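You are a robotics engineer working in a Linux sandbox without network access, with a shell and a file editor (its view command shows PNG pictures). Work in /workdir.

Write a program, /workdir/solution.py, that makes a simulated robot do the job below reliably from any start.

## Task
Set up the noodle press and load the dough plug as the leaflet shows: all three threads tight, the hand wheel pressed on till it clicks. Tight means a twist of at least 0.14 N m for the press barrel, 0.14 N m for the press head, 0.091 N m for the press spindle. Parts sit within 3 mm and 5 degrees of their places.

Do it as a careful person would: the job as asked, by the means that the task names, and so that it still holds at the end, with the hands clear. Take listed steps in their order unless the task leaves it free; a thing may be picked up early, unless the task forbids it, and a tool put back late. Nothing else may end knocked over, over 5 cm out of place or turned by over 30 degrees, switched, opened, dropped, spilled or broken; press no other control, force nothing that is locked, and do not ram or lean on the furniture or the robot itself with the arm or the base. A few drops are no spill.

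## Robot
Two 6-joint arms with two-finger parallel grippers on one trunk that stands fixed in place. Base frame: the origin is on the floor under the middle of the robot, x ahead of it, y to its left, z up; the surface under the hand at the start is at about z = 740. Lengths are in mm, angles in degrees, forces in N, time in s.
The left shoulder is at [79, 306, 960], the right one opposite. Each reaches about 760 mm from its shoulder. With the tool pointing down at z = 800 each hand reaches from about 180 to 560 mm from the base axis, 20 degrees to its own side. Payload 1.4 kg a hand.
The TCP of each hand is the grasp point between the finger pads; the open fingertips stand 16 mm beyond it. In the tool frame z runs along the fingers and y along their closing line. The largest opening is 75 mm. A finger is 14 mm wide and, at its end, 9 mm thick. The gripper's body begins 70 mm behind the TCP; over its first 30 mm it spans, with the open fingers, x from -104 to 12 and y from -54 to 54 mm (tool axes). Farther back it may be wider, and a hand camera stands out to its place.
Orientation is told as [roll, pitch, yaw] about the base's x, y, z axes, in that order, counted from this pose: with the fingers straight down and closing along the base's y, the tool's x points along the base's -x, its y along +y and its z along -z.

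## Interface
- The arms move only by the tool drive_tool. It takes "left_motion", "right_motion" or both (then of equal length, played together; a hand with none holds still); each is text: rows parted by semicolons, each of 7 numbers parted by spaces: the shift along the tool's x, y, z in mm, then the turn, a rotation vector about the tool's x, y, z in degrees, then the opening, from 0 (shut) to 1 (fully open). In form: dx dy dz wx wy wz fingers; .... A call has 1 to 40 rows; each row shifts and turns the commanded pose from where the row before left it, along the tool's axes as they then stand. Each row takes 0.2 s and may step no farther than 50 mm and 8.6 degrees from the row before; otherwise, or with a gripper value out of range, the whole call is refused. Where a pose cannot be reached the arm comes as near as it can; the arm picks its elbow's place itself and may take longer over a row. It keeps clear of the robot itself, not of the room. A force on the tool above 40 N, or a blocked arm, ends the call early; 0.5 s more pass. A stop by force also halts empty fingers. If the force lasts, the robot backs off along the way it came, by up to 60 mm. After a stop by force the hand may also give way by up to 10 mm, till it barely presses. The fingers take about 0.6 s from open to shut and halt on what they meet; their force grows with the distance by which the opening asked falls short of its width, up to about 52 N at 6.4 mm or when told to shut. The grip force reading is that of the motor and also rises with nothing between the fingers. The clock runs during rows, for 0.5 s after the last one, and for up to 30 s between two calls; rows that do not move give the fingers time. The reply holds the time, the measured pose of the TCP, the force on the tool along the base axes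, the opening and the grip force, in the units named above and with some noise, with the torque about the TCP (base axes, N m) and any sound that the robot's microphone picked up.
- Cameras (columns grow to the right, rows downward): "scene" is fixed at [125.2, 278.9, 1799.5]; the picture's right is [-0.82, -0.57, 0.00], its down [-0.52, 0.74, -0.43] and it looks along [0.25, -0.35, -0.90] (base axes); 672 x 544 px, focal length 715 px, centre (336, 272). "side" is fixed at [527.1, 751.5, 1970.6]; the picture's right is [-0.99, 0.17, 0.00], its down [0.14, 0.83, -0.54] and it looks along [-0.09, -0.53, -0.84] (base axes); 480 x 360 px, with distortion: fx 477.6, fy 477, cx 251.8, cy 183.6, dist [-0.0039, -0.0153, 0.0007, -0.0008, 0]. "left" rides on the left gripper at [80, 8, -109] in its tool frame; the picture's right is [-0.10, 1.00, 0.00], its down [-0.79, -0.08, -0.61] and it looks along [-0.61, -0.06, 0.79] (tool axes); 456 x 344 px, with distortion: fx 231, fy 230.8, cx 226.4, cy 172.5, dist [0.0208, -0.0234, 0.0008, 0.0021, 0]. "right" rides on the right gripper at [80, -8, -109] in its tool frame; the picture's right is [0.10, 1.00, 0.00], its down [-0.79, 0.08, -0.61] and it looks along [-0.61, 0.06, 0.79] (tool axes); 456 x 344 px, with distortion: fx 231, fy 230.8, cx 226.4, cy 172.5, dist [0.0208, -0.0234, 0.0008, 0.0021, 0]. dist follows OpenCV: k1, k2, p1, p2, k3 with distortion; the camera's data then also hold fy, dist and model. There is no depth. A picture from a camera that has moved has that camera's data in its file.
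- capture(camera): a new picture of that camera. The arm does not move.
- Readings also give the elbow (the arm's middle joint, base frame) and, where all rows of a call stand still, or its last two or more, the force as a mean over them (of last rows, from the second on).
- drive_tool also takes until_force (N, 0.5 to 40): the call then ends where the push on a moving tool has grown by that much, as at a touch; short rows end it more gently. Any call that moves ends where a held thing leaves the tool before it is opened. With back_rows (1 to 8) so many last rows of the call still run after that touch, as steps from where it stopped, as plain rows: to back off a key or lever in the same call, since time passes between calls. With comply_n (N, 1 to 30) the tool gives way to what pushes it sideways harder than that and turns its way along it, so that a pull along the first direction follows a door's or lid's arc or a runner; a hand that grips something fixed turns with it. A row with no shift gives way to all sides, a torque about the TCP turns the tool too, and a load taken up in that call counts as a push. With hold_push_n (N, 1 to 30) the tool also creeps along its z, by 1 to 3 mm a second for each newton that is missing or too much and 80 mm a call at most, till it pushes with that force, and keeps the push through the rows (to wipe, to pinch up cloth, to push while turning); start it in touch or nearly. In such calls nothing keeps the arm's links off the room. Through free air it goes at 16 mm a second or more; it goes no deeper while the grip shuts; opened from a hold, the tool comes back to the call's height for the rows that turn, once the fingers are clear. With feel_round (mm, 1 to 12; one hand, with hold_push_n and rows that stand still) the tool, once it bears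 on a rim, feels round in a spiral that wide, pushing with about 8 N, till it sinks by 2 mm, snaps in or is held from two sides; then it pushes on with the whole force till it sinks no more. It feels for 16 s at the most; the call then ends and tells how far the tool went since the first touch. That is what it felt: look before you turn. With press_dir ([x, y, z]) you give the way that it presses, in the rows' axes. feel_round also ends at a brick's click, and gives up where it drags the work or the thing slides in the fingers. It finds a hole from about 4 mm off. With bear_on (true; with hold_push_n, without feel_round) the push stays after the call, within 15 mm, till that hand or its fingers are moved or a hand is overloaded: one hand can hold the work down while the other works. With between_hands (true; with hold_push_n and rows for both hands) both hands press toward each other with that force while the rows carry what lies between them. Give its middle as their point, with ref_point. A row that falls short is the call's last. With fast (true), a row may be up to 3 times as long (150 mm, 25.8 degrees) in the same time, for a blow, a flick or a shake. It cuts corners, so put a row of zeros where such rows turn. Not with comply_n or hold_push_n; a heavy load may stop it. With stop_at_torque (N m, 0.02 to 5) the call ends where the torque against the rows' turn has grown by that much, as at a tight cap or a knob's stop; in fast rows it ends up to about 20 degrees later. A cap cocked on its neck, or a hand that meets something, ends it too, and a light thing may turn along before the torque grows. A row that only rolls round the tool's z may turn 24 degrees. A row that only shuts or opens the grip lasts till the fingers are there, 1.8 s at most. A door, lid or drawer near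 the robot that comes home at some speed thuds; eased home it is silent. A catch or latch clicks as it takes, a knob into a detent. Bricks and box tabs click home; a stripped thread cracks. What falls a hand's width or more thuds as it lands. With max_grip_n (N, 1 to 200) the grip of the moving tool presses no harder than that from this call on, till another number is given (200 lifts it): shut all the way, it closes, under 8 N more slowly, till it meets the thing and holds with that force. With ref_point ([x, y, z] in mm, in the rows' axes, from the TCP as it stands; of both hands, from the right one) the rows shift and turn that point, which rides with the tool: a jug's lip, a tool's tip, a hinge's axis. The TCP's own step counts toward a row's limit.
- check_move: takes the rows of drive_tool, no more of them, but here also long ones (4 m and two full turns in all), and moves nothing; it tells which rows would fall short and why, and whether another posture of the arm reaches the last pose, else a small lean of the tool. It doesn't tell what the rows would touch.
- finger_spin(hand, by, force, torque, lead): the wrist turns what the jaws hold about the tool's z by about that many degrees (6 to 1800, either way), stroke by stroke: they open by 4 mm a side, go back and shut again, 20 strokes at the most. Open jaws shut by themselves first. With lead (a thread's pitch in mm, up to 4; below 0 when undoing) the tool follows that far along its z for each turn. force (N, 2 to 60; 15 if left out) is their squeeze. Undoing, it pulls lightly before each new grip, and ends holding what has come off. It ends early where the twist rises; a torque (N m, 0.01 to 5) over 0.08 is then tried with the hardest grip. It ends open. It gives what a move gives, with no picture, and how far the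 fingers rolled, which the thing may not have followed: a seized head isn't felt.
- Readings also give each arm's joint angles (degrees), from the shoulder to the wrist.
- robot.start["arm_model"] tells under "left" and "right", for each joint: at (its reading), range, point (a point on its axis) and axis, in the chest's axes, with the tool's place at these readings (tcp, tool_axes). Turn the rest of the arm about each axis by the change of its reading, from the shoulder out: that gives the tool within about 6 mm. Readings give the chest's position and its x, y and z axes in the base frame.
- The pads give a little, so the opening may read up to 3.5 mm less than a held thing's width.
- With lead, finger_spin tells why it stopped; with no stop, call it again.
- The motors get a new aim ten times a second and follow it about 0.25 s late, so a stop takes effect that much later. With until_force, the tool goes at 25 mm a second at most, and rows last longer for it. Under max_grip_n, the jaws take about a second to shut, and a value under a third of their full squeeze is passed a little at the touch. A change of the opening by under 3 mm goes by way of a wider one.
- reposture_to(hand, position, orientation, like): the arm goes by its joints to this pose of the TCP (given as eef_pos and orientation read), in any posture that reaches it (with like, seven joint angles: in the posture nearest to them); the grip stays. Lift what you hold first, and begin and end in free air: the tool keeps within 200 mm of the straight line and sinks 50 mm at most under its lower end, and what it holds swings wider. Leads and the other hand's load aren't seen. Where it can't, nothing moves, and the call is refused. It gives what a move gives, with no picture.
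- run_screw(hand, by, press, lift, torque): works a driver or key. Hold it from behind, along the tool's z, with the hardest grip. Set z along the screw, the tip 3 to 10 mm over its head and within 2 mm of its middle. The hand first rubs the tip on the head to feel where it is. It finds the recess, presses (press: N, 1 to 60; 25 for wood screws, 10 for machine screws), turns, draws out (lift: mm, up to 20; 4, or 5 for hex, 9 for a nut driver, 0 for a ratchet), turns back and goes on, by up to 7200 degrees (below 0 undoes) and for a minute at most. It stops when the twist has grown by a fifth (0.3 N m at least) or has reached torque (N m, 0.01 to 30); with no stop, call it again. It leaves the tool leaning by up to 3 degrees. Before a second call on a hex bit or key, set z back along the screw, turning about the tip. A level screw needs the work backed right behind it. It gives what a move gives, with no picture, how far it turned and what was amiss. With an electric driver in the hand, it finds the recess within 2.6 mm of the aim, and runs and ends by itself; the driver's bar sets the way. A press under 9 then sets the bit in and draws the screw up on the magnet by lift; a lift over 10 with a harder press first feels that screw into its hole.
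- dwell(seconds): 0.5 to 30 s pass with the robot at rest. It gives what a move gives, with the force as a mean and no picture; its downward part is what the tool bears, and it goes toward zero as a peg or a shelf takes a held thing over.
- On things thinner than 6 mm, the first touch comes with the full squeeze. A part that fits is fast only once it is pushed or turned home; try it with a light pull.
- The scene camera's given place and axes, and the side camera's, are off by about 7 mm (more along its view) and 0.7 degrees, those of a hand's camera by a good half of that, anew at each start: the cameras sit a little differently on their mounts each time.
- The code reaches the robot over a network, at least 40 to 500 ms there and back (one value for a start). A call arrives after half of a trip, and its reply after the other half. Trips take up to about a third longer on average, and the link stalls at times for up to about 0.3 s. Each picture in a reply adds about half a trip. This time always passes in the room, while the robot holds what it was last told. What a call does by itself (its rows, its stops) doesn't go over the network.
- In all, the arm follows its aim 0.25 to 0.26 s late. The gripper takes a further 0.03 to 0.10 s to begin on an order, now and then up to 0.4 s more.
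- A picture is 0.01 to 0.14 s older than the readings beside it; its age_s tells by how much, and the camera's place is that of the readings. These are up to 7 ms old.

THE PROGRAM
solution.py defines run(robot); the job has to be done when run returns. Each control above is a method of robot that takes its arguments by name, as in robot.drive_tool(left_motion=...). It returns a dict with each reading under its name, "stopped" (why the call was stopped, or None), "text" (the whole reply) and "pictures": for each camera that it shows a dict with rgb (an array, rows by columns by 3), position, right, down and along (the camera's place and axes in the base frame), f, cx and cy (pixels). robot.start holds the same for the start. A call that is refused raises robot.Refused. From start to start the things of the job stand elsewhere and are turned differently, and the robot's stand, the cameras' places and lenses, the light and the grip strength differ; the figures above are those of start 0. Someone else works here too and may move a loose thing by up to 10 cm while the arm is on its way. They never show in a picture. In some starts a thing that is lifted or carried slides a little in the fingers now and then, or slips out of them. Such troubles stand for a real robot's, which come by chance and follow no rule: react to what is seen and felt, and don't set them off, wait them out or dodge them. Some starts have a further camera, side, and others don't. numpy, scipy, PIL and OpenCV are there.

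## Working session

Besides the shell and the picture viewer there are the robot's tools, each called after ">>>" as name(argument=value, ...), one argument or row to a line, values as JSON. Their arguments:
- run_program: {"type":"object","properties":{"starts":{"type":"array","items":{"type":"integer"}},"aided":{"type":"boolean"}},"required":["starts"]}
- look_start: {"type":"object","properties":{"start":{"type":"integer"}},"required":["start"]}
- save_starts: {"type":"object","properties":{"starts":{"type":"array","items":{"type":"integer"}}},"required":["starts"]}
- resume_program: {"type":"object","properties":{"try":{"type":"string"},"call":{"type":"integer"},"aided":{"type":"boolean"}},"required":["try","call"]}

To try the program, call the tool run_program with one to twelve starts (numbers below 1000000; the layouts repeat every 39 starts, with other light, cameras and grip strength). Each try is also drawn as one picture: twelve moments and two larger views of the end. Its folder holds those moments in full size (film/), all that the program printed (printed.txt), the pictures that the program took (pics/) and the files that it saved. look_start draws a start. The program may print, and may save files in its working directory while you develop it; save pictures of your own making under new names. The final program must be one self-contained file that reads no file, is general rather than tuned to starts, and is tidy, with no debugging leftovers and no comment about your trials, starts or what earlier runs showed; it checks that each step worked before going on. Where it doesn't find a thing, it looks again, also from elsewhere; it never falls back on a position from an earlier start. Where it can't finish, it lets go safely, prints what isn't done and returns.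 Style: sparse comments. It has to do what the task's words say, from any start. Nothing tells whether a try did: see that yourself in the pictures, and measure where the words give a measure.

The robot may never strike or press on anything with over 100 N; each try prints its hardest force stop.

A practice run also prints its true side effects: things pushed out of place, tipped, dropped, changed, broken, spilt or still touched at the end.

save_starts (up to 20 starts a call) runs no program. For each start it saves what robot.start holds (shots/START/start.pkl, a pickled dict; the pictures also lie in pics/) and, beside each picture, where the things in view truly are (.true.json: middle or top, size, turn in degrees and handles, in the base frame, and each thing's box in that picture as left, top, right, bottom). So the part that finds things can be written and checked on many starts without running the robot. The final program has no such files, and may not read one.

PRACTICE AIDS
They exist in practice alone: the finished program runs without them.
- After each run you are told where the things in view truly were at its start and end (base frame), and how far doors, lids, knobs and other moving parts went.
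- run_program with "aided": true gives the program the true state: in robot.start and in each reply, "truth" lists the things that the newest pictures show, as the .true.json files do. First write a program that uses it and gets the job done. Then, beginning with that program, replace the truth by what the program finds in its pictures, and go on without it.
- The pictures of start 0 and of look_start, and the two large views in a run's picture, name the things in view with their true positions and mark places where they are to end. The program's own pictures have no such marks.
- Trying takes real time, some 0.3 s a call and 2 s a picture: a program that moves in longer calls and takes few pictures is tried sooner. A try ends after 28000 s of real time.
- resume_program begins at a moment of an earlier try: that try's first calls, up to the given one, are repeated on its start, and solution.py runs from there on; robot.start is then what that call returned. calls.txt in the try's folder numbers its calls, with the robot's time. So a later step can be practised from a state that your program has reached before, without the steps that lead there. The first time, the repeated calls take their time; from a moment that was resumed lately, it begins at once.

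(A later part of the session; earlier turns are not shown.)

>>> run_program(
  starts=[226,230,236,237,238,239,240,241,242,243,244,245],
  aided=true,
)

```text
start 226: the program ran to its end; ended at 2274 s after 925 calls; force stops 0; side effects: none; picture: runs/053_start226/film.png
truly, at the start (base frame, mm): press foot middle [403.0, -166.0, 756.0], turned -94.0 degrees; noodle dish middle [357.0, 0.0, 754.0], turned 67.0 degrees; press leg middle [563.0, 121.0, 790.0], turned -103.0 degrees; press leg middle [552.0, 72.0, 790.0], turned -103.0 degrees; press leg middle [541.0, 23.0, 790.0], turned -103.0 degrees; press cradle middle [400.0, 172.0, 748.0], turned 91.0 degrees; noodle die middle [540.0, -325.0, 749.0], turned -169.0 degrees; dough plug middle [519.0, -609.0, 760.0], turned -58.0 degrees; piston middle [549.0, -243.0, 755.0], turned -119.0 degrees; press barrel middle [497.0, -512.0, 778.0], turned -51.0 degrees; press head middle [431.0, -400.0, 757.0], turned 51.0 degrees; press spindle middle [734.0, 124.0, 767.0], turned 84.0 degrees; hand wheel middle [600.0, -432.0, 753.0], turned 171.0 degrees; chilli paste pot middle [344.0, 405.0, 753.0], turned -90.0 degrees; pot cap middle [434.0, 405.0, 745.0], turned -90.0 degrees; steamed leaf parcel middle [339.0, 533.0, 753.0], turned -93.0 degrees
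truly, at the end (base frame, mm): press foot middle [403.0, -166.0, 756.0], turned -94.0 degrees; noodle dish middle [403.0, -166.0, 768.0], turned -9.0 degrees; press leg middle [374.0, -106.0, 798.0], turned -144.0 degrees; press leg middle [366.0, -220.0, 798.0], turned -148.0 degrees; press leg middle [469.0, -171.0, 799.0], turned -138.0 degrees; press cradle middle [396.0, -150.0, 837.0], turned 26.0 degrees; noodle die middle [403.0, -165.0, 846.0], turned -153.0 degrees; dough plug middle [402.0, -165.0, 875.0], turned -24.0 degrees; piston middle [403.0, -165.0, 910.0], turned -102.0 degrees; press barrel middle [403.0, -165.0, 876.0], turned -30.0 degrees; press head middle [403.0, -165.0, 923.0], turned 107.0 degrees; press spindle middle [403.0, -165.0, 954.0], turned 107.0 degrees; hand wheel middle [403.0, -165.0, 984.0], turned -127.0 degrees; chilli paste pot middle [344.0, 405.0, 753.0], turned -90.0 degrees; steamed leaf parcel middle [339.0, 533.0, 753.0], turned -93.0 degrees; pot cap middle [434.0, 405.0, 745.0], turned -90.0 degrees
cpu 450 calls 926

start 230: the program ran to its end; ended at 1429 s after 606 calls; force stops 0; side effects: none; picture: runs/053_start230/film.png
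truly, at the start (base frame, mm): press foot middle [434.0, -16.0, 756.0], turned -89.0 degrees; noodle dish middle [448.0, 161.0, 754.0], turned 122.0 degrees; press leg middle [579.0, 333.0, 790.0], turned -98.0 degrees; press leg middle [572.0, 284.0, 790.0], turned -98.0 degrees; press leg middle [565.0, 234.0, 790.0], turned -98.0 degrees; press cradle middle [387.0, 330.0, 748.0], turned 6.0 degrees; noodle die middle [329.0, -243.0, 749.0], turned 78.0 degrees; dough plug middle [531.0, -498.0, 760.0], turned -116.0 degrees; piston middle [468.0, -329.0, 755.0], turned -119.0 degrees; press barrel middle [352.0, -169.0, 778.0], turned 90.0 degrees; press head middle [443.0, -183.0, 757.0], turned -102.0 degrees; press spindle middle [562.0, -97.0, 767.0], turned 32.0 degrees; hand wheel middle [538.0, -196.0, 753.0], turned -45.0 degrees; chilli paste pot middle [344.0, 555.0, 753.0], turned -90.0 degrees; dough saucer middle [364.0, -380.0, 747.0], turned -90.0 degrees; pot cap middle [434.0, 555.0, 745.0], turned -90.0 degrees
truly, at the end (base frame, mm): press foot middle [434.0, -16.0, 756.0], turned -89.0 degrees; noodle dish middle [434.0, -18.0, 768.0], turned 80.0 degrees; press leg middle [399.0, 40.0, 798.0], turned -139.0 degrees; press leg middle [402.0, -74.0, 798.0], turned -147.0 degrees; press leg middle [500.0, -15.0, 799.0], turned -122.0 degrees; press cradle middle [450.0, -16.0, 837.0], turned -89.0 degrees; noodle die middle [433.0, -17.0, 846.0], turned 118.0 degrees; dough plug middle [432.0, -19.0, 875.0], turned -64.0 degrees; piston middle [433.0, -17.0, 910.0], turned -86.0 degrees; press barrel middle [434.0, -16.0, 875.0], turned 139.0 degrees; press head middle [434.0, -16.0, 923.0], turned -19.0 degrees; press spindle middle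 [434.0, -16.0, 954.0], turned 107.0 degrees; hand wheel middle [434.0, -16.0, 984.0], turned 9.0 degrees; dough saucer middle [364.0, -380.0, 747.0], turned -90.0 degrees; chilli paste pot middle [344.0, 555.0, 753.0], turned -90.0 degrees; pot cap middle [434.0, 555.0, 745.0], turned -90.0 degrees
cpu 122 calls 607

start 236: the program ran to its end; ended at 1205 s after 594 calls; force stops 0; side effects: none; picture: runs/053_start236/film.png
truly, at the start (base frame, mm): press foot middle [431.0, -39.0, 756.0], turned -11.0 degrees; noodle dish middle [353.0, 242.0, 754.0], turned 88.0 degrees; press leg middle [452.0, 273.0, 790.0], turned -72.0 degrees; press leg middle [467.0, 226.0, 790.0], turned -72.0 degrees; press leg middle [483.0, 178.0, 790.0], turned -72.0 degrees; press cradle middle [467.0, 424.0, 748.0], turned 10.0 degrees; noodle die middle [321.0, -194.0, 749.0], turned -63.0 degrees; dough plug middle [398.0, -190.0, 760.0], turned 83.0 degrees; piston middle [333.0, -278.0, 755.0], turned 131.0 degrees; press barrel middle [592.0, -284.0, 778.0], turned -129.0 degrees; press head middle [480.0, -204.0, 757.0], turned -13.0 degrees; press spindle middle [656.0, 252.0, 767.0], turned 105.0 degrees; hand wheel middle [586.0, -112.0, 753.0], turned -48.0 degrees; pin rack middle [475.0, 202.0, 753.0], turned -72.0 degrees; dough saucer middle [364.0, -380.0, 747.0], turned -90.0 degrees; leaflet middle [738.0, 0.0, 873.0], turned -90.0 degrees
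truly, at the end (base frame, mm): press foot middle [431.0, -39.0, 756.0], turned -11.0 degrees; noodle dish middle [432.0, -38.0, 768.0], turned 17.0 degrees; press leg middle [444.0, 26.0, 798.0], turned -105.0 degrees; press leg middle [368.0, -60.0, 798.0], turned -76.0 degrees; press leg middle [480.0, -83.0, 799.0], turned -79.0 degrees; press cradle middle [434.0, -23.0, 837.0], turned -12.0 degrees; noodle die middle [431.0, -40.0, 846.0], turned -45.0 degrees; dough plug middle [430.0, -40.0, 875.0], turned 107.0 degrees; piston middle [431.0, -40.0, 910.0], turned 155.0 degrees; press barrel middle [431.0, -39.0, 876.0], turned -50.0 degrees; press head middle [431.0, -39.0, 923.0], turned 62.0 degrees; press spindle middle [431.0, -39.0, 954.0], turned 113.0 degrees; hand wheel middle [431.0, -39.0, 984.0], turned -48.0 degrees; dough saucer middle [364.0, -380.0, 747.0], turned -90.0 degrees; chilli paste pot middle [344.0, 555.0, 753.0], turned -90.0 degrees; pot cap middle [434.0, 555.0, 745.0], turned -90.0 degrees
cpu 112 calls 595

start 237: the program ran to its end; ended at 1297 s after 523 calls; force stops 0; side effects: none; picture: runs/053_start237/film.png
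truly, at the start (base frame, mm): press foot middle [300.0, -40.0, 756.0], turned 88.0 degrees; noodle dish middle [294.0, 192.0, 754.0], turned 100.0 degrees; press leg middle [470.0, 243.0, 790.0], turned -99.0 degrees; press leg middle [462.0, 194.0, 790.0], turned -99.0 degrees; press leg middle [454.0, 145.0, 790.0], turned -99.0 degrees; press cradle middle [295.0, 343.0, 748.0], turned 20.0 degrees; noodle die middle [448.0, 25.0, 749.0], turned 106.0 degrees; dough plug middle [381.0, -448.0, 760.0], turned -166.0 degrees; piston middle [356.0, -297.0, 755.0], turned -99.0 degrees; press barrel middle [473.0, -350.0, 778.0], turned -48.0 degrees; press head middle [452.0, -129.0, 757.0], turned 126.0 degrees; press spindle middle [351.0, 97.0, 767.0], turned 127.0 degrees; hand wheel middle [324.0, -179.0, 753.0], turned 81.0 degrees; pin rack middle [458.0, 169.0, 753.0], turned -99.0 degrees; leaflet middle [616.0, -20.0, 873.0], turned -90.0 degrees; dough saucer middle [264.0, -430.0, 747.0], turned -90.0 degrees
truly, at the end (base frame, mm): press foot middle [300.0, -40.0, 756.0], turned 88.0 degrees; noodle dish middle [298.0, -39.0, 768.0], turned 137.0 degrees; press leg middle [234.0, -38.0, 798.0], turned -165.0 degrees; press leg middle [335.0, 16.0, 798.0], turned -157.0 degrees; press leg middle [331.0, -98.0, 798.0], turned -157.0 degrees; press cradle middle [309.0, -26.0, 837.0], turned -32.0 degrees; noodle die middle [300.0, -40.0, 846.0], turned 114.0 degrees; piston middle [301.0, -40.0, 910.0], turned -43.0 degrees; press barrel middle [300.0, -40.0, 876.0], turned 7.0 degrees; press head middle [300.0, -40.0, 923.0], turned 151.0 degrees; press spindle middle [300.0, -40.0, 954.0], turned -161.0 degrees; hand wheel middle [300.0,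 -41.0, 984.0], turned 143.0 degrees; dough saucer middle [264.0, -430.0, 747.0], turned -90.0 degrees; chilli paste pot middle [244.0, 505.0, 753.0], turned -90.0 degrees; pot cap middle [334.0, 505.0, 745.0], turned -90.0 degrees; thumb nut middle [439.0, 510.0, 748.0], turned -90.0 degrees
cpu 113 calls 524

start 238: the program ran to its end; ended at 1160 s after 548 calls; force stops 0; side effects: none; picture: runs/053_start238/film.png
truly, at the start (base frame, mm): press foot middle [295.0, 33.0, 756.0], turned -78.0 degrees; noodle dish middle [299.0, 213.0, 754.0], turned -94.0 degrees; press leg middle [447.0, 425.0, 790.0], turned -83.0 degrees; press leg middle [453.0, 375.0, 790.0], turned -83.0 degrees; press leg middle [460.0, 326.0, 790.0], turned -83.0 degrees; press cradle middle [308.0, 374.0, 748.0], turned -159.0 degrees; noodle die middle [368.0, -197.0, 749.0], turned 7.0 degrees; dough plug middle [418.0, -298.0, 760.0], turned 175.0 degrees; piston middle [236.0, -113.0, 755.0], turned 77.0 degrees; press barrel middle [207.0, -208.0, 778.0], turned -121.0 degrees; press head middle [443.0, -190.0, 757.0], turned 10.0 degrees; press spindle middle [460.0, 163.0, 767.0], turned -15.0 degrees; hand wheel middle [449.0, -53.0, 753.0], turned -113.0 degrees; chilli paste pot middle [244.0, 605.0, 753.0], turned -90.0 degrees; pot cap middle [334.0, 605.0, 745.0], turned -90.0 degrees; pin rack middle [457.0, 351.0, 753.0], turned -83.0 degrees
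truly, at the end (base frame, mm): press foot middle [295.0, 33.0, 756.0], turned -78.0 degrees; noodle dish middle [295.0, 32.0, 768.0], turned -78.0 degrees; press leg middle [251.0, 82.0, 798.0], turned -162.0 degrees; press leg middle [359.0, 47.0, 798.0], turned -152.0 degrees; press leg middle [274.0, -29.0, 798.0], turned -166.0 degrees; press cradle middle [289.0, 18.0, 837.0], turned 161.0 degrees; noodle die middle [295.0, 33.0, 846.0], turned 49.0 degrees; dough plug middle [294.0, 33.0, 875.0], turned -128.0 degrees; piston middle [295.0, 33.0, 910.0], turned -16.0 degrees; press barrel middle [295.0, 33.0, 876.0], turned -41.0 degrees; press head middle [295.0, 33.0, 923.0], turned 98.0 degrees; press spindle middle [295.0, 33.0, 954.0], turned -3.0 degrees; hand wheel middle [295.0, 33.0, 984.0], turned -94.0 degrees; dough saucer middle [264.0, -330.0, 747.0], turned -90.0 degrees; pin rack middle [456.0, 350.0, 753.0], turned -83.0 degrees; chilli paste pot middle [244.0, 605.0, 753.0], turned -90.0 degrees
cpu 111 calls 549

start 239: the program ran to its end; ended at 1253 s after 578 calls; force stops 0; side effects: none; picture: runs/053_start239/film.png
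truly, at the start (base frame, mm): press foot middle [354.0, 15.0, 756.0], turned -91.0 degrees; noodle dish middle [293.0, 185.0, 754.0], turned -109.0 degrees; press leg middle [521.0, 278.0, 790.0], turned -92.0 degrees; press leg middle [520.0, 228.0, 790.0], turned -92.0 degrees; press leg middle [518.0, 178.0, 790.0], turned -92.0 degrees; press cradle middle [334.0, 350.0, 748.0], turned 132.0 degrees; noodle die middle [454.0, -335.0, 749.0], turned 26.0 degrees; dough plug middle [443.0, -223.0, 760.0], turned -62.0 degrees; piston middle [535.0, 57.0, 755.0], turned 0.0 degrees; press barrel middle [391.0, -137.0, 778.0], turned -8.0 degrees; press head middle [501.0, -103.0, 757.0], turned -67.0 degrees; press spindle middle [546.0, 387.0, 767.0], turned 59.0 degrees; hand wheel middle [401.0, 166.0, 753.0], turned 164.0 degrees; dough saucer middle [314.0, -330.0, 747.0], turned -90.0 degrees; pin rack middle [519.0, 203.0, 753.0], turned -92.0 degrees; leaflet middle [688.0, 40.0, 873.0], turned -90.0 degrees
truly, at the end (base frame, mm): press foot middle [354.0, 15.0, 756.0], turned -91.0 degrees; noodle dish middle [356.0, 14.0, 768.0], turned -99.0 degrees; press leg middle [322.0, 73.0, 798.0], turned -119.0 degrees; press leg middle [319.0, -41.0, 799.0], turned -97.0 degrees; press leg middle [419.0, 14.0, 798.0], turned -29.0 degrees; press cradle middle [345.0, 30.0, 837.0], turned 28.0 degrees; dough plug middle [352.0, 16.0, 875.0], turned -24.0 degrees; piston middle [353.0, 15.0, 910.0], turned -4.0 degrees; press barrel middle [353.0, 15.0, 875.0], turned -7.0 degrees; press head middle [353.0, 15.0, 923.0], turned -3.0 degrees; press spindle middle [353.0, 15.0, 954.0], turned 59.0 degrees; hand wheel middle [353.0, 15.0, 984.0], turned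 166.0 degrees; dough saucer middle [314.0, -330.0, 747.0], turned -90.0 degrees; chilli paste pot middle [294.0, 605.0, 753.0], turned -90.0 degrees; pot cap middle [384.0, 605.0, 745.0], turned -90.0 degrees; thumb nut middle [489.0, 610.0, 748.0], turned -90.0 degrees
cpu 124 calls 579

start 240: the program ran to its end; ended at 1185 s after 535 calls; force stops 0; side effects: none; picture: runs/053_start240/film.png
truly, at the start (base frame, mm): press foot middle [363.0, -208.0, 756.0], turned -1.0 degrees; noodle dish middle [399.0, -4.0, 754.0], turned 118.0 degrees; press leg middle [566.0, 264.0, 790.0], turned -87.0 degrees; press leg middle [569.0, 215.0, 790.0], turned -87.0 degrees; press leg middle [571.0, 165.0, 790.0], turned -87.0 degrees; press cradle middle [442.0, 259.0, 748.0], turned -87.0 degrees; noodle die middle [339.0, -375.0, 749.0], turned 108.0 degrees; dough plug middle [324.0, -589.0, 760.0], turned 135.0 degrees; piston middle [441.0, -339.0, 755.0], turned 178.0 degrees; press barrel middle [482.0, -485.0, 778.0], turned 121.0 degrees; press head middle [515.0, -44.0, 757.0], turned 120.0 degrees; press spindle middle [439.0, 97.0, 767.0], turned 31.0 degrees; hand wheel middle [533.0, -280.0, 753.0], turned 85.0 degrees; chilli paste pot middle [344.0, 455.0, 753.0], turned -90.0 degrees; pot cap middle [434.0, 455.0, 745.0], turned -90.0 degrees; dough saucer middle [364.0, -480.0, 747.0], turned -90.0 degrees
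truly, at the end (base frame, mm): press foot middle [363.0, -208.0, 756.0], turned -1.0 degrees; noodle dish middle [365.0, -207.0, 768.0], turned 56.0 degrees; press leg middle [365.0, -142.0, 798.0], turned -140.0 degrees; press leg middle [306.0, -240.0, 798.0], turned -166.0 degrees; press leg middle [420.0, -242.0, 798.0], turned -138.0 degrees; press cradle middle [377.0, -216.0, 837.0], turned -122.0 degrees; noodle die middle [363.0, -207.0, 846.0], turned 125.0 degrees; dough plug middle [364.0, -206.0, 875.0], turned 138.0 degrees; piston middle [363.0, -207.0, 910.0], turned -162.0 degrees; press barrel middle [363.0, -208.0, 876.0], turned 128.0 degrees; press head middle [363.0, -208.0, 923.0], turned 133.0 degrees; press spindle middle [363.0, -208.0, 954.0], turned 54.0 degrees; hand wheel middle [363.0, -208.0, 984.0], turned 46.0 degrees; chilli paste pot middle [344.0, 455.0, 753.0], turned -90.0 degrees; dough saucer middle [364.0, -480.0, 747.0], turned -90.0 degrees; pot cap middle [434.0, 455.0, 745.0], turned -90.0 degrees
cpu 116 calls 536

start 241: the program ran to its end; ended at 1194 s after 580 calls; force stops 0; side effects: none; picture: runs/053_start241/film.png
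truly, at the start (base frame, mm): press foot middle [465.0, -74.0, 756.0], turned 160.0 degrees; noodle dish middle [282.0, 121.0, 754.0], turned 177.0 degrees; press leg middle [479.0, 236.0, 790.0], turned -87.0 degrees; press leg middle [482.0, 186.0, 790.0], turned -87.0 degrees; press leg middle [484.0, 136.0, 790.0], turned -87.0 degrees; press cradle middle [351.0, 324.0, 748.0], turned 95.0 degrees; noodle die middle [264.0, -192.0, 749.0], turned -127.0 degrees; dough plug middle [371.0, -337.0, 760.0], turned -65.0 degrees; piston middle [509.0, -319.0, 755.0], turned 70.0 degrees; press barrel middle [291.0, -104.0, 778.0], turned -128.0 degrees; press head middle [386.0, -261.0, 757.0], turned -94.0 degrees; press spindle middle [313.0, 214.0, 767.0], turned 16.0 degrees; hand wheel middle [551.0, -432.0, 753.0], turned -129.0 degrees; chilli paste pot middle [294.0, 505.0, 753.0], turned -90.0 degrees; pot cap middle [384.0, 505.0, 745.0], turned -90.0 degrees; dough saucer middle [314.0, -430.0, 747.0], turned -90.0 degrees
truly, at the end (base frame, mm): press foot middle [465.0, -74.0, 756.0], turned 160.0 degrees; noodle dish middle [464.0, -76.0, 768.0], turned 175.0 degrees; press leg middle [422.0, -23.0, 799.0], turned -130.0 degrees; press leg middle [443.0, -136.0, 798.0], turned -151.0 degrees; press leg middle [530.0, -63.0, 798.0], turned -106.0 degrees; press cradle middle [454.0, -61.0, 837.0], turned 40.0 degrees; noodle die middle [465.0, -74.0, 846.0], turned -164.0 degrees; dough plug middle [466.0, -72.0, 875.0], turned -29.0 degrees; piston middle [465.0, -74.0, 910.0], turned 105.0 degrees; press barrel middle [465.0, -74.0, 876.0], turned -108.0 degrees; press head middle [465.0, -74.0, 923.0], turned -19.0 degrees; press spindle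 middle [465.0, -74.0, 954.0], turned 39.0 degrees; hand wheel middle [465.0, -74.0, 984.0], turned -62.0 degrees; dough saucer middle [314.0, -430.0, 747.0], turned -90.0 degrees; chilli paste pot middle [294.0, 505.0, 753.0], turned -90.0 degrees; pot cap middle [384.0, 505.0, 745.0], turned -90.0 degrees
cpu 105 calls 581

start 242: the program ran to its end; ended at 1369 s after 597 calls; force stops 0; side effects: none; picture: runs/053_start242/film.png
truly, at the start (base frame, mm): press foot middle [483.0, -173.0, 756.0], turned -110.0 degrees; noodle dish middle [342.0, 1.0, 754.0], turned -85.0 degrees; press leg middle [543.0, 157.0, 790.0], turned -91.0 degrees; press leg middle [542.0, 107.0, 790.0], turned -91.0 degrees; press leg middle [541.0, 57.0, 790.0], turned -91.0 degrees; press cradle middle [410.0, 201.0, 748.0], turned -101.0 degrees; noodle die middle [482.0, -499.0, 749.0], turned 173.0 degrees; dough plug middle [312.0, -285.0, 760.0], turned -82.0 degrees; piston middle [303.0, -409.0, 755.0], turned 61.0 degrees; press barrel middle [386.0, -344.0, 778.0], turned 81.0 degrees; press head middle [650.0, -445.0, 757.0], turned 72.0 degrees; press spindle middle [670.0, 130.0, 767.0], turned 70.0 degrees; hand wheel middle [428.0, -427.0, 753.0], turned 76.0 degrees; chilli paste pot middle [344.0, 405.0, 753.0], turned -90.0 degrees; pot cap middle [434.0, 405.0, 745.0], turned -90.0 degrees; steamed leaf parcel middle [339.0, 533.0, 753.0], turned -93.0 degrees
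truly, at the end (base frame, mm): press foot middle [483.0, -173.0, 756.0], turned -110.0 degrees; noodle dish middle [482.0, -173.0, 768.0], turned -167.0 degrees; press leg middle [470.0, -108.0, 798.0], turned -127.0 degrees; press leg middle [433.0, -216.0, 798.0], turned -138.0 degrees; press leg middle [545.0, -195.0, 798.0], turned -147.0 degrees; press cradle middle [498.0, -179.0, 837.0], turned -110.0 degrees; noodle die middle [483.0, -173.0, 846.0], turned -144.0 degrees; dough plug middle [481.0, -175.0, 875.0], turned -71.0 degrees; piston middle [483.0, -174.0, 910.0], turned 96.0 degrees; press barrel middle [482.0, -173.0, 876.0], turned 142.0 degrees; press head middle [483.0, -173.0, 923.0], turned 153.0 degrees; press spindle middle [483.0, -173.0, 954.0], turned 68.0 degrees; hand wheel middle [483.0, -173.0, 984.0], turned 112.0 degrees; chilli paste pot middle [344.0, 405.0, 753.0], turned -90.0 degrees; dough saucer middle [364.0, -530.0, 747.0], turned -90.0 degrees; pot cap middle [434.0, 405.0, 745.0], turned -90.0 degrees
cpu 112 calls 598

start 243: the program ran to its end; ended at 1310 s after 569 calls; force stops 0; side effects: none; picture: runs/053_start243/film.png
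truly, at the start (base frame, mm): press foot middle [443.0, -120.0, 756.0], turned -95.0 degrees; noodle dish middle [472.0, 63.0, 754.0], turned 144.0 degrees; press leg middle [601.0, 179.0, 790.0], turned -93.0 degrees; press leg middle [598.0, 129.0, 790.0], turned -93.0 degrees; press leg middle [595.0, 79.0, 790.0], turned -93.0 degrees; press cradle middle [501.0, 312.0, 748.0], turned 147.0 degrees; noodle die middle [399.0, -306.0, 749.0], turned -149.0 degrees; dough plug middle [447.0, -564.0, 760.0], turned 146.0 degrees; piston middle [653.0, -421.0, 755.0], turned -116.0 degrees; press barrel middle [528.0, -378.0, 778.0], turned 96.0 degrees; press head middle [606.0, -187.0, 757.0], turned 22.0 degrees; press spindle middle [615.0, -41.0, 767.0], turned 4.0 degrees; hand wheel middle [578.0, -284.0, 753.0], turned 34.0 degrees; chilli paste pot middle [394.0, 455.0, 753.0], turned -90.0 degrees; pot cap middle [484.0, 455.0, 745.0], turned -90.0 degrees; steamed leaf parcel middle [389.0, 583.0, 753.0], turned -93.0 degrees
truly, at the end (base frame, mm): press foot middle [444.0, -120.0, 756.0], turned -95.0 degrees; noodle dish middle [444.0, -119.0, 768.0], turned 136.0 degrees; press leg middle [416.0, -60.0, 799.0], turned -136.0 degrees; press leg middle [406.0, -174.0, 798.0], turned -128.0 degrees; press leg middle [509.0, -125.0, 798.0], turned -120.0 degrees; press cradle middle [434.0, -133.0, 837.0], turned 145.0 degrees; noodle die middle [443.0, -119.0, 846.0], turned -134.0 degrees; dough plug middle [442.0, -119.0, 875.0], turned -174.0 degrees; piston middle [443.0, -119.0, 910.0], turned -79.0 degrees; press barrel middle [444.0, -120.0, 876.0], turned 142.0 degrees; press head middle [444.0, -120.0, 923.0], turned -48.0 degrees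; press spindle middle [444.0, -120.0, 954.0], turned 88.0 degrees; hand wheel middle [444.0, -120.0, 984.0], turned 61.0 degrees; chilli paste pot middle [394.0, 455.0, 753.0], turned -90.0 degrees; dough saucer middle [451.0, -493.0, 747.0], turned -112.0 degrees; pot cap middle [484.0, 455.0, 745.0], turned -90.0 degrees
cpu 109 calls 570

start 244: the program ran to its end; ended at 1334 s after 566 calls; force stops 0; side effects: none; picture: runs/053_start244/film.png
truly, at the start (base frame, mm): press foot middle [283.0, -118.0, 756.0], turned -92.0 degrees; noodle dish middle [314.0, 119.0, 754.0], turned 99.0 degrees; press leg middle [431.0, 269.0, 790.0], turned -82.0 degrees; press leg middle [438.0, 220.0, 790.0], turned -82.0 degrees; press leg middle [446.0, 170.0, 790.0], turned -82.0 degrees; press cradle middle [245.0, 348.0, 748.0], turned 1.0 degrees; noodle die middle [452.0, -161.0, 749.0], turned 129.0 degrees; dough plug middle [477.0, -309.0, 760.0], turned 161.0 degrees; piston middle [351.0, -267.0, 755.0], turned -42.0 degrees; press barrel middle [461.0, -439.0, 778.0], turned -100.0 degrees; press head middle [293.0, -355.0, 757.0], turned 169.0 degrees; press spindle middle [361.0, 29.0, 767.0], turned 109.0 degrees; hand wheel middle [426.0, -60.0, 753.0], turned -171.0 degrees; dough saucer middle [264.0, -480.0, 747.0], turned -90.0 degrees; pin rack middle [442.0, 195.0, 753.0], turned -82.0 degrees; leaflet middle [644.0, -171.0, 873.0], turned -91.0 degrees
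truly, at the end (base frame, mm): press foot middle [283.0, -118.0, 756.0], turned -92.0 degrees; noodle dish middle [282.0, -117.0, 768.0], turned 165.0 degrees; press leg middle [251.0, -60.0, 798.0], turned -148.0 degrees; press leg middle [349.0, -120.0, 798.0], turned -138.0 degrees; press leg middle [247.0, -174.0, 799.0], turned -164.0 degrees; press cradle middle [299.0, -119.0, 837.0], turned -92.0 degrees; noodle die middle [282.0, -118.0, 846.0], turned 148.0 degrees; dough plug middle [280.0, -120.0, 875.0], turned -156.0 degrees; piston middle [282.0, -118.0, 910.0], turned -6.0 degrees; press barrel middle [282.0, -118.0, 876.0], turned -63.0 degrees; press head middle [282.0, -118.0, 923.0], turned -166.0 degrees; press spindle middle [282.0, -118.0, 954.0], turned 166.0 degrees; hand wheel middle [282.0, -118.0, 984.0], turned -117.0 degrees; chilli paste pot middle [244.0, 455.0, 753.0], turned -90.0 degrees; dough saucer middle [264.0, -480.0, 747.0], turned -90.0 degrees; pot cap middle [334.0, 455.0, 745.0], turned -90.0 degrees
Trying again, as the right arm stopped in row 9 (right hand): the held thing left the tool; the commanded pose is now the measured one.
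cpu 147 calls 567

start 245: the program ran to its end; ended at 1355 s after 634 calls; force stops 0; side effects: none; picture: runs/053_start245/film.png
truly, at the start (base frame, mm): press foot middle [375.0, -32.0, 756.0], turned 106.0 degrees; noodle dish middle [344.0, 173.0, 754.0], turned 161.0 degrees; press leg middle [492.0, 368.0, 790.0], turned -88.0 degrees; press leg middle [494.0, 318.0, 790.0], turned -88.0 degrees; press leg middle [496.0, 268.0, 790.0], turned -88.0 degrees; press cradle middle [355.0, 393.0, 748.0], turned -4.0 degrees; noodle die middle [255.0, -278.0, 749.0], turned -30.0 degrees; dough plug middle [508.0, -296.0, 760.0], turned 73.0 degrees; piston middle [422.0, -309.0, 755.0], turned 127.0 degrees; press barrel middle [543.0, -68.0, 778.0], turned 100.0 degrees; press head middle [391.0, -229.0, 757.0], turned 173.0 degrees; press spindle middle [585.0, 279.0, 767.0], turned -16.0 degrees; hand wheel middle [522.0, -203.0, 753.0], turned -86.0 degrees; chilli paste pot middle [294.0, 555.0, 753.0], turned -90.0 degrees; pot cap middle [384.0, 555.0, 745.0], turned -90.0 degrees; dough saucer middle [314.0, -380.0, 747.0], turned -90.0 degrees
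truly, at the end (base frame, mm): press foot middle [375.0, -32.0, 756.0], turned 106.0 degrees; noodle dish middle [375.0, -32.0, 768.0], turned 128.0 degrees; press leg middle [391.0, 32.0, 799.0], turned -160.0 degrees; press leg middle [312.0, -50.0, 798.0], turned -160.0 degrees; press leg middle [423.0, -78.0, 798.0], turned -136.0 degrees; press cradle middle [379.0, -16.0, 837.0], turned -14.0 degrees; noodle die middle [375.0, -32.0, 846.0], turned -39.0 degrees; dough plug middle [373.0, -34.0, 875.0], turned 107.0 degrees; piston middle [374.0, -33.0, 910.0], turned 162.0 degrees; press barrel middle [375.0, -32.0, 876.0], turned 145.0 degrees; press head middle [375.0, -32.0, 923.0], turned -113.0 degrees; press spindle middle [375.0, -32.0, 954.0], turned -14.0 degrees; hand wheel middle [375.0, -32.0, 984.0], turned -49.0 degrees; dough saucer middle [314.0, -380.0, 747.0], turned -90.0 degrees; chilli paste pot middle [294.0, 555.0, 753.0], turned -90.0 degrees; pot cap middle [384.0, 555.0, 745.0], turned -90.0 degrees
cpu 114 calls 635
```

```bash
cd /workdir; cp -r src tmp/src_053; cp press.py tmp/solution_053.py; for d in runs/053_*; do echo "== $d"; grep '!!' $d/trace.txt | grep -v '!! slid' | cut -c1-170 | head -24; done
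```

```text
== runs/053_start226
 243  454.2   load q0.62/85 best0.79 of 141 !! poor  d [0.2 0.3 0.4 -0.1 -0.2 -0.1] [363.7 -220.0 808.0] y37 l0.7 true[364 -217 808] t0 err[-0.3 -3.0 0.0]
 360  678.8   close_in !! False
 539 1075.2 search !! spindle cpu114
 792 1981.2   search !! True [738.7 121.1 739.9] y0 l1.5 true[734 124 740] t0 err[4.7 -2.9 -0.1] cpu436
 794 1989.5 look_for !! spindle
 796 1992.5   close_in !! False
 798 1995.3 look_for !! spindle
 800 1998.2   close_in !! False
== runs/053_start230
  82  196.0   close_in !! False
== runs/053_start236
  72  142.6   close_in !! False
== runs/053_start237
== runs/053_start238
 172  337.9   close_in !! False
== runs/053_start239
== runs/053_start240
== runs/053_start241
 464  943.7 restate !! bias
== runs/053_start242
 166  362.4   close_in !! False
 460 1042.2 put !! halt Step w26 [342.9 48.9 740.0] y0 l0.0
== runs/053_start243
 134  294.1   close_in !! False
 360  803.0   close_in !! False
== runs/053_start244
 106  227.4   close_in !! False
 323  722.7   close_in !! False
 334  742.4     play 9 !! n row 9 (right hand): the held thing left the tool F[3 -0 2] Mz0.06 w20.6 z813.7 q5 4 lag[0.0 0.0 0.0 0.0 0.0 0.0] true[398 -349 740] t0 err[-2.
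 334  742.4 recover !! plug true[398 -349 740] t0 err[-0.6 -5.1 0.3]
 336  746.9 search !! plug cpu94
 347  774.3   search !! True [397.7 -350.5 741.2] y0 l0.8 true[398 -349 740] t0 err[-0.3 -1.5 1.2] cpu108
 347  774.3 look_for !! barrel
== runs/053_start245
```

```bash
cd /workdir; cat src/a_geometry.py; cat src/d_arm.py
```

```text
"""Sets up the noodle press and loads the dough plug, guided by the two hand cameras.

Poses are 4x4 matrices in the base frame. Lengths are in mm, angles in degrees.
"""
import functools
import itertools
import math
from dataclasses import astuple, dataclass, replace

import cv2
import numpy as np
from scipy.ndimage import gaussian_filter, maximum_filter
from scipy.signal import fftconvolve
from scipy.sparse.csgraph import dijkstra

TABLE = 740.0


class Trouble(Exception):
    """A step did not work out."""


# Geometry

def shift(x=0.0, y=0.0, z=0.0):
    return np.array([[1.0, 0, 0, x], [0, 1, 0, y], [0, 0, 1, z], [0, 0, 0, 1]])


def cos_sin(angle):
    return math.cos(math.radians(angle)), math.sin(math.radians(angle))


def rx(angle):
    c, s = cos_sin(angle)
    return np.array([[1.0, 0, 0, 0], [0, c, -s, 0], [0, s, c, 0], [0, 0, 0, 1]])


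def ry(angle):
    c, s = cos_sin(angle)
    return np.array([[c, 0, s, 0], [0, 1.0, 0, 0], [-s, 0, c, 0], [0, 0, 0, 1]])


def rz(angle):
    c, s = cos_sin(angle)
    return np.array([[c, -s, 0, 0], [s, c, 0, 0], [0, 0, 1.0, 0], [0, 0, 0, 1]])


def pose(axes, origin):
    result = shift(*origin)
    result[:3, :3] = axes
    return result


def inv(a):
    return pose(a[:3, :3].T, -a[:3, :3].T @ a[:3, 3])


def apply(a, points):
    return np.asarray(points) @ a[:3, :3].T + a[:3, 3]


def twist(step):
    """The pose given by a shift and a rotation vector."""
    return pose(cv2.Rodrigues(np.radians(np.asarray(step[3:], float)))[0], step[:3])


def untwist(a):
    return np.concatenate([a[:3, 3], np.degrees(cv2.Rodrigues(a[:3, :3])[0].ravel())])


def blend(a, b, share):
    return a @ twist(share * untwist(inv(a) @ b))


def norm(v):
    return np.linalg.norm(v, axis=-1)


def unit(v):
    return v / (norm(v)[..., None] + 1e-12)


def angle_of(x, y):
    return math.degrees(math.atan2(y, x))


def heading(a):
    return angle_of(a[0, 0], a[1, 0])


def lean(a):
    return angle_of(a[2, 2], norm(a[:2, 2]))


def upright(a):
    return shift(*a[:3, 3]) @ rz(heading(a))


def on_table(a):
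    return shift(*a[:2, 3], TABLE) @ rz(heading(a))


def apart(a, b):
    return norm(a[:2, 3] - b[:2, 3])


def circle(radius, count, phase=0.0):
    angles = np.radians(phase + np.arange(count) * 360 / count)
    return np.c_[radius * np.cos(angles), radius * np.sin(angles)]


def hand(yaw, tilt=0.0):
    """Fingers down, then tilted so that they point a little toward yaw."""
    return rz(yaw) @ ry(180 - tilt)


# Arms

JOINT_LOW = np.array([-146, -86, 32, -86, 4, -116])
JOINT_HIGH = np.array([171, 116, 158, 86, 176, 116])
JOINT_STOPS = np.array([[-147.5, -87.5, 15, -87.5, 2.5, -117.5], [172.5, 117.5, 174.5, 87.5, 177.5, 117.5]])
HOME = np.array([0, 30, 95, 55, 90, 0])  # about here the position is read right, whatever the joints' offsets
BIAS_LIMIT = np.array([2.0, 2.5, 2.5, 5, 5, 5])
DITHER = np.array([0.35, 0.7, -0.9, 0.8, 0.7, 0.8])
ERROR_SPREAD = np.array([1, 1, 1, 2, 2, 4, 0.6, 0.6, 0.6, 3, 3, 3, 0.7, 0.7, 0.4, 0.6, 0.6, 0.6, 0.12, 0.12, 0.12])
SAGGING = np.array([[0, 1, 0, 0, 0, 0], [0, 1, 1, 0, 0, 0], [0, 0, 0, 1, 0, 0]])  # the joints that bear each link
STIFFNESS = np.array([80, 80, 80, 10, 10, 10])  # N m per radian
FULL_OPENING = 75.0


def forward(side, q):
    return (shift(60, 300 * side, 960) @ rz(-side * q[0]) @ shift(20) @ ry(q[1]) @ shift(z=264) @ ry(q[2])
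            @ shift(-60, 0, 245) @ ry(q[3]) @ shift(z=74.25) @ rx(side * (90 - q[4])) @ rz(-side * q[5])
            @ shift(44, 0, 166.05))


def inverse(side, tools):
    """The joint angles for one tool pose or many; NaN where a pose is out of reach."""
    x, y, z = np.moveaxis(tools[..., :3, :] @ [-44, 0, -166.05, 1] - [60, 300 * side, 960], -1, 0)
    swing = np.arctan2(y, x)
    ahead, across = ((tools[..., 0, axis] + 1j * tools[..., 1, axis]) * np.exp(-1j * swing) for axis in (2, 0))
    pitch, bend = np.arctan2(ahead.real, tools[..., 2, 2]) % (2 * np.pi), -np.arcsin(np.clip(ahead.imag, -1, 1))
    pitched = (tools[..., 2, 0] + 1j * across.real) * np.exp(-1j * pitch)
    roll = np.arctan2(np.cos(bend) * across.imag + np.sin(bend) * pitched.real, pitched.imag)
    wrist = z + 1j * (np.hypot(x, y) - 20) - 74.25 * np.exp(1j * pitch)
    upper, fore = 264, math.hypot(245, 60)
    cosine = (abs(wrist) ** 2 - upper ** 2 - fore ** 2) / (2 * upper * fore)
    elbow = np.arccos(np.where(abs(cosine) > 1, np.nan, cosine))
    q1, q2 = np.angle(wrist) - np.angle(upper + fore * np.exp(1j * elbow)), elbow + math.atan2(60, 245)
    return np.degrees(np.stack([-side * swing, q1, q2, pitch - q1 - q2, np.pi / 2 - side * bend, -side * roll], -1))


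def is_within_limits(q, reserve=0):
    """A nearly straight elbow gives little more reach, so it needs more reserve."""
    return ((q > JOINT_LOW + reserve * np.array([1, 1, 3, 1, 1, 1])) & (q < JOINT_HIGH - reserve)).all(-1)


@functools.cache
def hand_spheres(opening):
    """The gripper and its camera as spheres (x, y, z, radius) in the tool frame."""
    corners = np.array([[8, -66], [8, 16], [-7, 16], [-98, -55], [-40, -40]], float)
    outline = np.vstack([np.linspace(a, b, count, endpoint=False)
                         for a, b, count in zip(corners, np.roll(corners, -1, 0), (8, 2, 16, 2, 2))])
    spheres = [(x, side * (opening / 2 + y), z, 0) for x, z in outline for y in (0, 13 - z / 4.2) for side in (1, -1)]
    spheres += [(x, y, -84, 14) for x in np.linspace(-88, -2, 6) for y in np.linspace(-40, 40, 5)]
    spheres += [(-44, 0, -130, 38), (-44, 0, -175, 45), (80, 0, -109, 22), (45, 0, -112, 14)]
    return np.array(spheres, float)


def forearm_spheres(side, q):
    """The wrist's motor and the forearm as spheres in the tool frame."""
    wrist = shift(-44, 0, -166.05) @ rz(side * q[5]) @ rx(side * (q[4] - 90))
    forearm = wrist @ shift(z=-74.25) @ ry(-q[3])
    centres = [apply(wrist, [[-62, 0, 0], [-50, 0, -50]]), apply(forearm, [[0, 0, -z] for z in (0, 60, 120, 180)])]
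    return np.c_[np.vstack(centres), np.full(6, 42)]


class Link:
    """The robot and its latest readings."""

    def __init__(self, robot):
        self.robot, self.latest, self.heard = robot, robot.start, ""

    def call(self, name, **arguments):
        try:
            reply = getattr(self.robot, name)(**arguments)
        except self.robot.Refused as refusal:
            raise Trouble(f"the robot refused a move: {refusal}") from refusal
        if "left_eef_pos" in reply:
            self.latest = reply
        self.heard += reply.get("heard") or ""
        return reply


class Arm:
    """One arm with a model of how far its tool truly lies from where the motors read it."""

    def __init__(self, link, name):
        self.link, self.name, self.side = link, name, 1 if name == "left" else -1
        self.base, self.frame = shift(60, 300 * self.side), np.eye(4)
        self.command, self.bias, self.opening = self.reading(), np.zeros(6), self.width()
        picture = link.latest["pictures"].get(name) or link.call("capture", camera=name)["pictures"][name]
        self.given_mount = self.finger_mount = inv(self.reading()) @ camera_pose(picture)
        self.table_colour = np.ones(3)
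        self.load = self.manner = self.hold = self.first_hold = None
        self.set_errors(np.zeros(len(ERROR_SPREAD)))
        self.aim = self.joints()

    def read(self, key):
        return np.array(self.link.latest[f"{self.name}_{key}"], float)

    def width(self):
        return float(self.read("grip_width"))

    def reading(self):
        roll, pitch, yaw = self.read("orientation")
        return shift(*self.read("eef_pos")) @ rz(yaw) @ ry(pitch) @ rx(roll) @ ry(180)

    def joints(self):
        return inverse(self.side, self.reading())

    def set_errors(self, errors):
        """Joint offsets, sag, the offset of the arm's base and that of the camera."""
        self.errors = errors
        middle = shift(350, 50 * self.side, 800)
        drift = (forward(self.side, HOME + errors[:6]) - forward(self.side, HOME))[:3, 3]
        self.stand = self.frame @ middle @ twist(errors[9:15]) @ inv(middle) @ shift(*-drift)
        self.mount = self.finger_mount @ twist(errors[15:])

    def offsets(self, q):
        loads = np.sin(np.radians(np.cumsum(q[..., 1:4], -1) - [0, 14, 0])) - [0.6, 1, 0]
        return self.errors[:6] + (self.errors[6:9] + [0.3, 0.3, 0.4]) * loads @ SAGGING

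    def tool(self, q=None):
        """The true pose of the tool at these joint readings, or now."""
        q = self.joints() if q is None else q
        return self.stand @ forward(self.side, q + self.offsets(q))

    def camera(self, q):
        return self.tool(q) @ self.mount

    def solve_all(self, tools):
        """The joint readings at which the tool truly has these poses."""
        true = inverse(self.side, inv(self.stand) @ tools)
        return true - self.offsets(true - self.offsets(true))

    def solve(self, tool, reserve=0):
        q = self.solve_all(tool)
        return q if is_within_limits(q, reserve) else None

    def bearing(self, place):
        return angle_of(*(place - self.base)[:2, 3])

    def look(self):
        view = View(self, self.link.call("capture", camera=self.name)["pictures"][self.name])
        if self.load:
            self.load.place = self.tool(view.joints) @ self.hold
        return view

    def fit_mount(self, views):
        """Finds how the camera sits on the hand from the fingers' outline."""
        at, prior = inv(self.given_mount), certainty(3.5, 2.5, 4.5, 0.35, 0.35, 0.35)
        starts = [at @ shift(*offset) for offset in itertools.product((-7, 0, 7), (-5, 0, 5), (-9, 0, 9))]
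        at = max((views[0].fit(views[0].fingers, at, prior, (), start, 5) for start in starts), key=Fit.merit).pose
        for view in views:
            fit = view.fit(view.fingers, at, prior, widest=1.3)
            at, prior = fit.pose, prior + fit.information
        self.finger_mount = inv(at)
        self.set_errors(self.errors)
        for view in views:
            view.mask_fingers()

    def calibrate(self, sightings, place):
        """Fits the errors to sightings (view, fit) of the foot. Gives its place and the misfits."""
        def misfits(x):
            self.set_errors(x[:-3])
            there = place @ shift(*x[-3:-1]) @ rz(x[-1])
            gaps = [inv(view.pose @ fit.pose) @ there for view, fit in sightings]
            return np.array([untwist(gap @ rz(-120 * round(heading(gap) / 120))) for gap in gaps])

        weights = np.array([fit.weight(0.55, 0.55, 0.55, 0.14, 0.14, 0.14) for _, fit in sightings])
        x, prior = np.r_[self.errors, 0, 0, 0], certainty(*ERROR_SPREAD, 50, 50, 50)
        for tolerance in (1000, 200, 50, 12, 12, 12):
            errors = misfits(x)
            slopes = np.stack([(misfits(x + 0.01 * step) - errors) * 100 for step in np.eye(len(x))], 2)
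            scores = np.einsum("ni,nij,nj->n", errors, weights, errors)
            weighted = np.einsum("nik,nij,n->nkj", slopes, weights, 1 / (1 + scores / tolerance))
            x = x - np.linalg.solve(prior + (weighted @ slopes).sum(0),
                                    prior @ x + np.einsum("nkj,nj->k", weighted, errors))
        self.set_errors(x[:-3])
        return place @ shift(*x[-3:-1]) @ rz(x[-1]), scores

    def play(self, rows, opening=None, **options):
        """Sends the arm through rows of joint readings. Gives the reason if it was stopped."""
        self.opening = min(self.opening if opening is None else opening, FULL_OPENING)
        way = [(self.command, self.aim)]
        for q in rows:
            start, goal = way[-1][0], forward(self.side, np.clip(q + self.bias, *JOINT_STOPS))
            parts = int(max(norm(untwist(inv(start) @ goal).reshape(2, 3)) / [48, 8.3])) + 1
            way += [(blend(start, goal, (i + 1) / parts), q) for i in range(parts)]
        for first in range(1, len(way), 40):
            command, steps = self.command, []
            for goal, aim in way[first:first + 40]:
                steps.append(np.round(untwist(inv(command) @ goal), 3))
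                command = command @ twist(steps[-1])
            text = ";".join(" ".join(f"{v:.3f}" for v in (*step, self.opening / FULL_OPENING)) for step in steps)
            reply = self.link.call("drive_tool", **{f"{self.name}_motion": text}, **options)
            if reply["stopped"] or "out of reach" in reply["text"]:
                self.command, self.aim, self.bias = self.reading(), self.joints(), np.zeros(6)
                if not reply["stopped"]:
                    self.restate()
                return reply["stopped"] or "fell short"
            self.command, self.aim = command, aim
        return None

    def restate(self):
        """Rows only add up, and the robot may cut them short unsaid, so this tells it the commanded pose outright."""
        axes = self.command @ ry(180)
        angles = [angle_of(axes[2, 2], axes[2, 1]), angle_of(norm(axes[:2, 0]), -axes[2, 0]), heading(axes)]
        self.link.call("reposture_to", hand=self.name, position=self.command[:3, 3].tolist(), orientation=angles,
                       like=self.read("joint angles").tolist())

    def paced(self, path, pace):
        """Rows along a path of joint readings, about pace mm apart, easing in and out."""
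        tools = [forward(self.side, q) for q in path]
        steps = np.array([untwist(inv(a) @ b) for a, b in zip(tools, tools[1:])])
        way = np.r_[0, np.cumsum(np.maximum(norm(steps[:, :3]) / pace, norm(steps[:, 3:]) / 7.5) + 1e-9)]
        rows = np.arange(int(way[-1]) + 3)
        marks = np.cumsum(np.minimum(1, np.minimum(rows + 0.8, rows[::-1] + 0.3) / 2))
        return list(np.stack([np.interp(marks / marks[-1] * way[-1], way, joint) for joint in np.array(path).T], 1))

    def reach(self, tool):
        q = self.solve(tool, -2)
        if q is None:
            raise Trouble("a move is out of reach")
        return q

    def follow(self, rows, opening=None):
        stopped = self.play(rows, opening)
        if stopped:
            raise Trouble(f"the {self.name} arm {stopped}")

    def glide(self, goal, pace=15, rest=1):
        """Moves the tool along a straight line."""
        start = self.tool(self.aim)
        rows = self.paced([self.reach(blend(start, goal, share)) for share in np.linspace(0, 1, 9)], pace)
        self.follow(rows + rows[-1:] * rest)

    def rise(self, height, pace=15):
        """Goes straight up, as far as the arm reaches."""
        here = self.tool(self.aim)
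        goals = (shift(z=up) @ here for up in np.linspace(height, 0, 9))
        self.glide(next((goal for goal in goals if self.solve(goal, -1) is not None), here), pace, 2)

    def back_off(self, distance):
        self.glide(self.tool(self.aim) @ shift(z=-distance), 12, 2)

    def push(self, force):
        """How much farther the soft joints have to be sent for the tool to press down with this force."""
        height = self.tool(self.aim)[2, 3]
        levers = np.array([height - self.tool(self.aim + 0.01 * step)[2, 3] for step in np.eye(6)]) * 100
        return force * levers * np.degrees(1) ** 2 / 1000 / STIFFNESS

    def feel_round(self, tool, radius, force):
        """Circles with the tool while it sinks to a pose and presses down."""
        drop, push, rows = (tool - self.tool(self.aim))[2, 3], self.push(force), []
        for i, share in enumerate(np.linspace(0, 1, int(9 + 3 * radius))[1:]):
            x, y = np.interp(share, [0, 0.25, 0.7, 0.9], [0.3, radius, radius, 0]) * np.array(cos_sin(65 * i))
            rows.append(self.reach(shift(x, y, -drop * max(1 - 1.3 * share, 0)) @ tool) + push)
        self.follow(rows)
        self.aim = self.aim - push

    def touch(self, tool, margin):
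        """Lets the tool down lightly on what is within a margin of this pose. Gives how far over it the tool stops."""
        self.glide(shift(z=margin + 1) @ tool, 5)
        self.trim(0.6)
        self.feel_round(shift(z=-margin - 2.5) @ tool, 1, 0)
        return (self.tool() - tool)[2, 3]

    def lower(self, depth):
        """Goes straight down till something is touched."""
        rows = [self.solve(shift(z=-drop) @ self.tool(self.aim)) for drop in np.arange(0, depth, 4)]
        self.play(list(itertools.takewhile(lambda q: q is not None, rows)), until_force=8)

    def settle(self, tolerance):
        """Shakes the joints free of their friction."""
        self.follow([self.aim + share * DITHER for share in (1, -1, 0.8, -0.65, 0.5, -0.35, 0.2, -0.1, 0, 0)])
        self.trim(tolerance)

    def trim(self, tolerance):
        """Corrects the command, within bounds, till the tool rests where it was sent."""
        for gain in (0.8, 0.6, 0.6, 0.5):
            if norm((self.tool() - self.tool(self.aim))[:3, 3] * [1, 1, 0.4]) < tolerance:
                break
            change = np.clip(self.bias + gain * (self.aim - self.joints()), -BIAS_LIMIT, BIAS_LIMIT) - self.bias
            self.bias = self.bias + change
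            self.follow([self.aim - share * change for share in (0.75, 0.5, 0.25, 0, 0)])

    def open(self, opening):
        self.load = None
        self.play([self.aim], opening)

    def shut(self, force):
        self.play([self.aim], 0, max_grip_n=force)
        self.play([self.aim] * 2)
```

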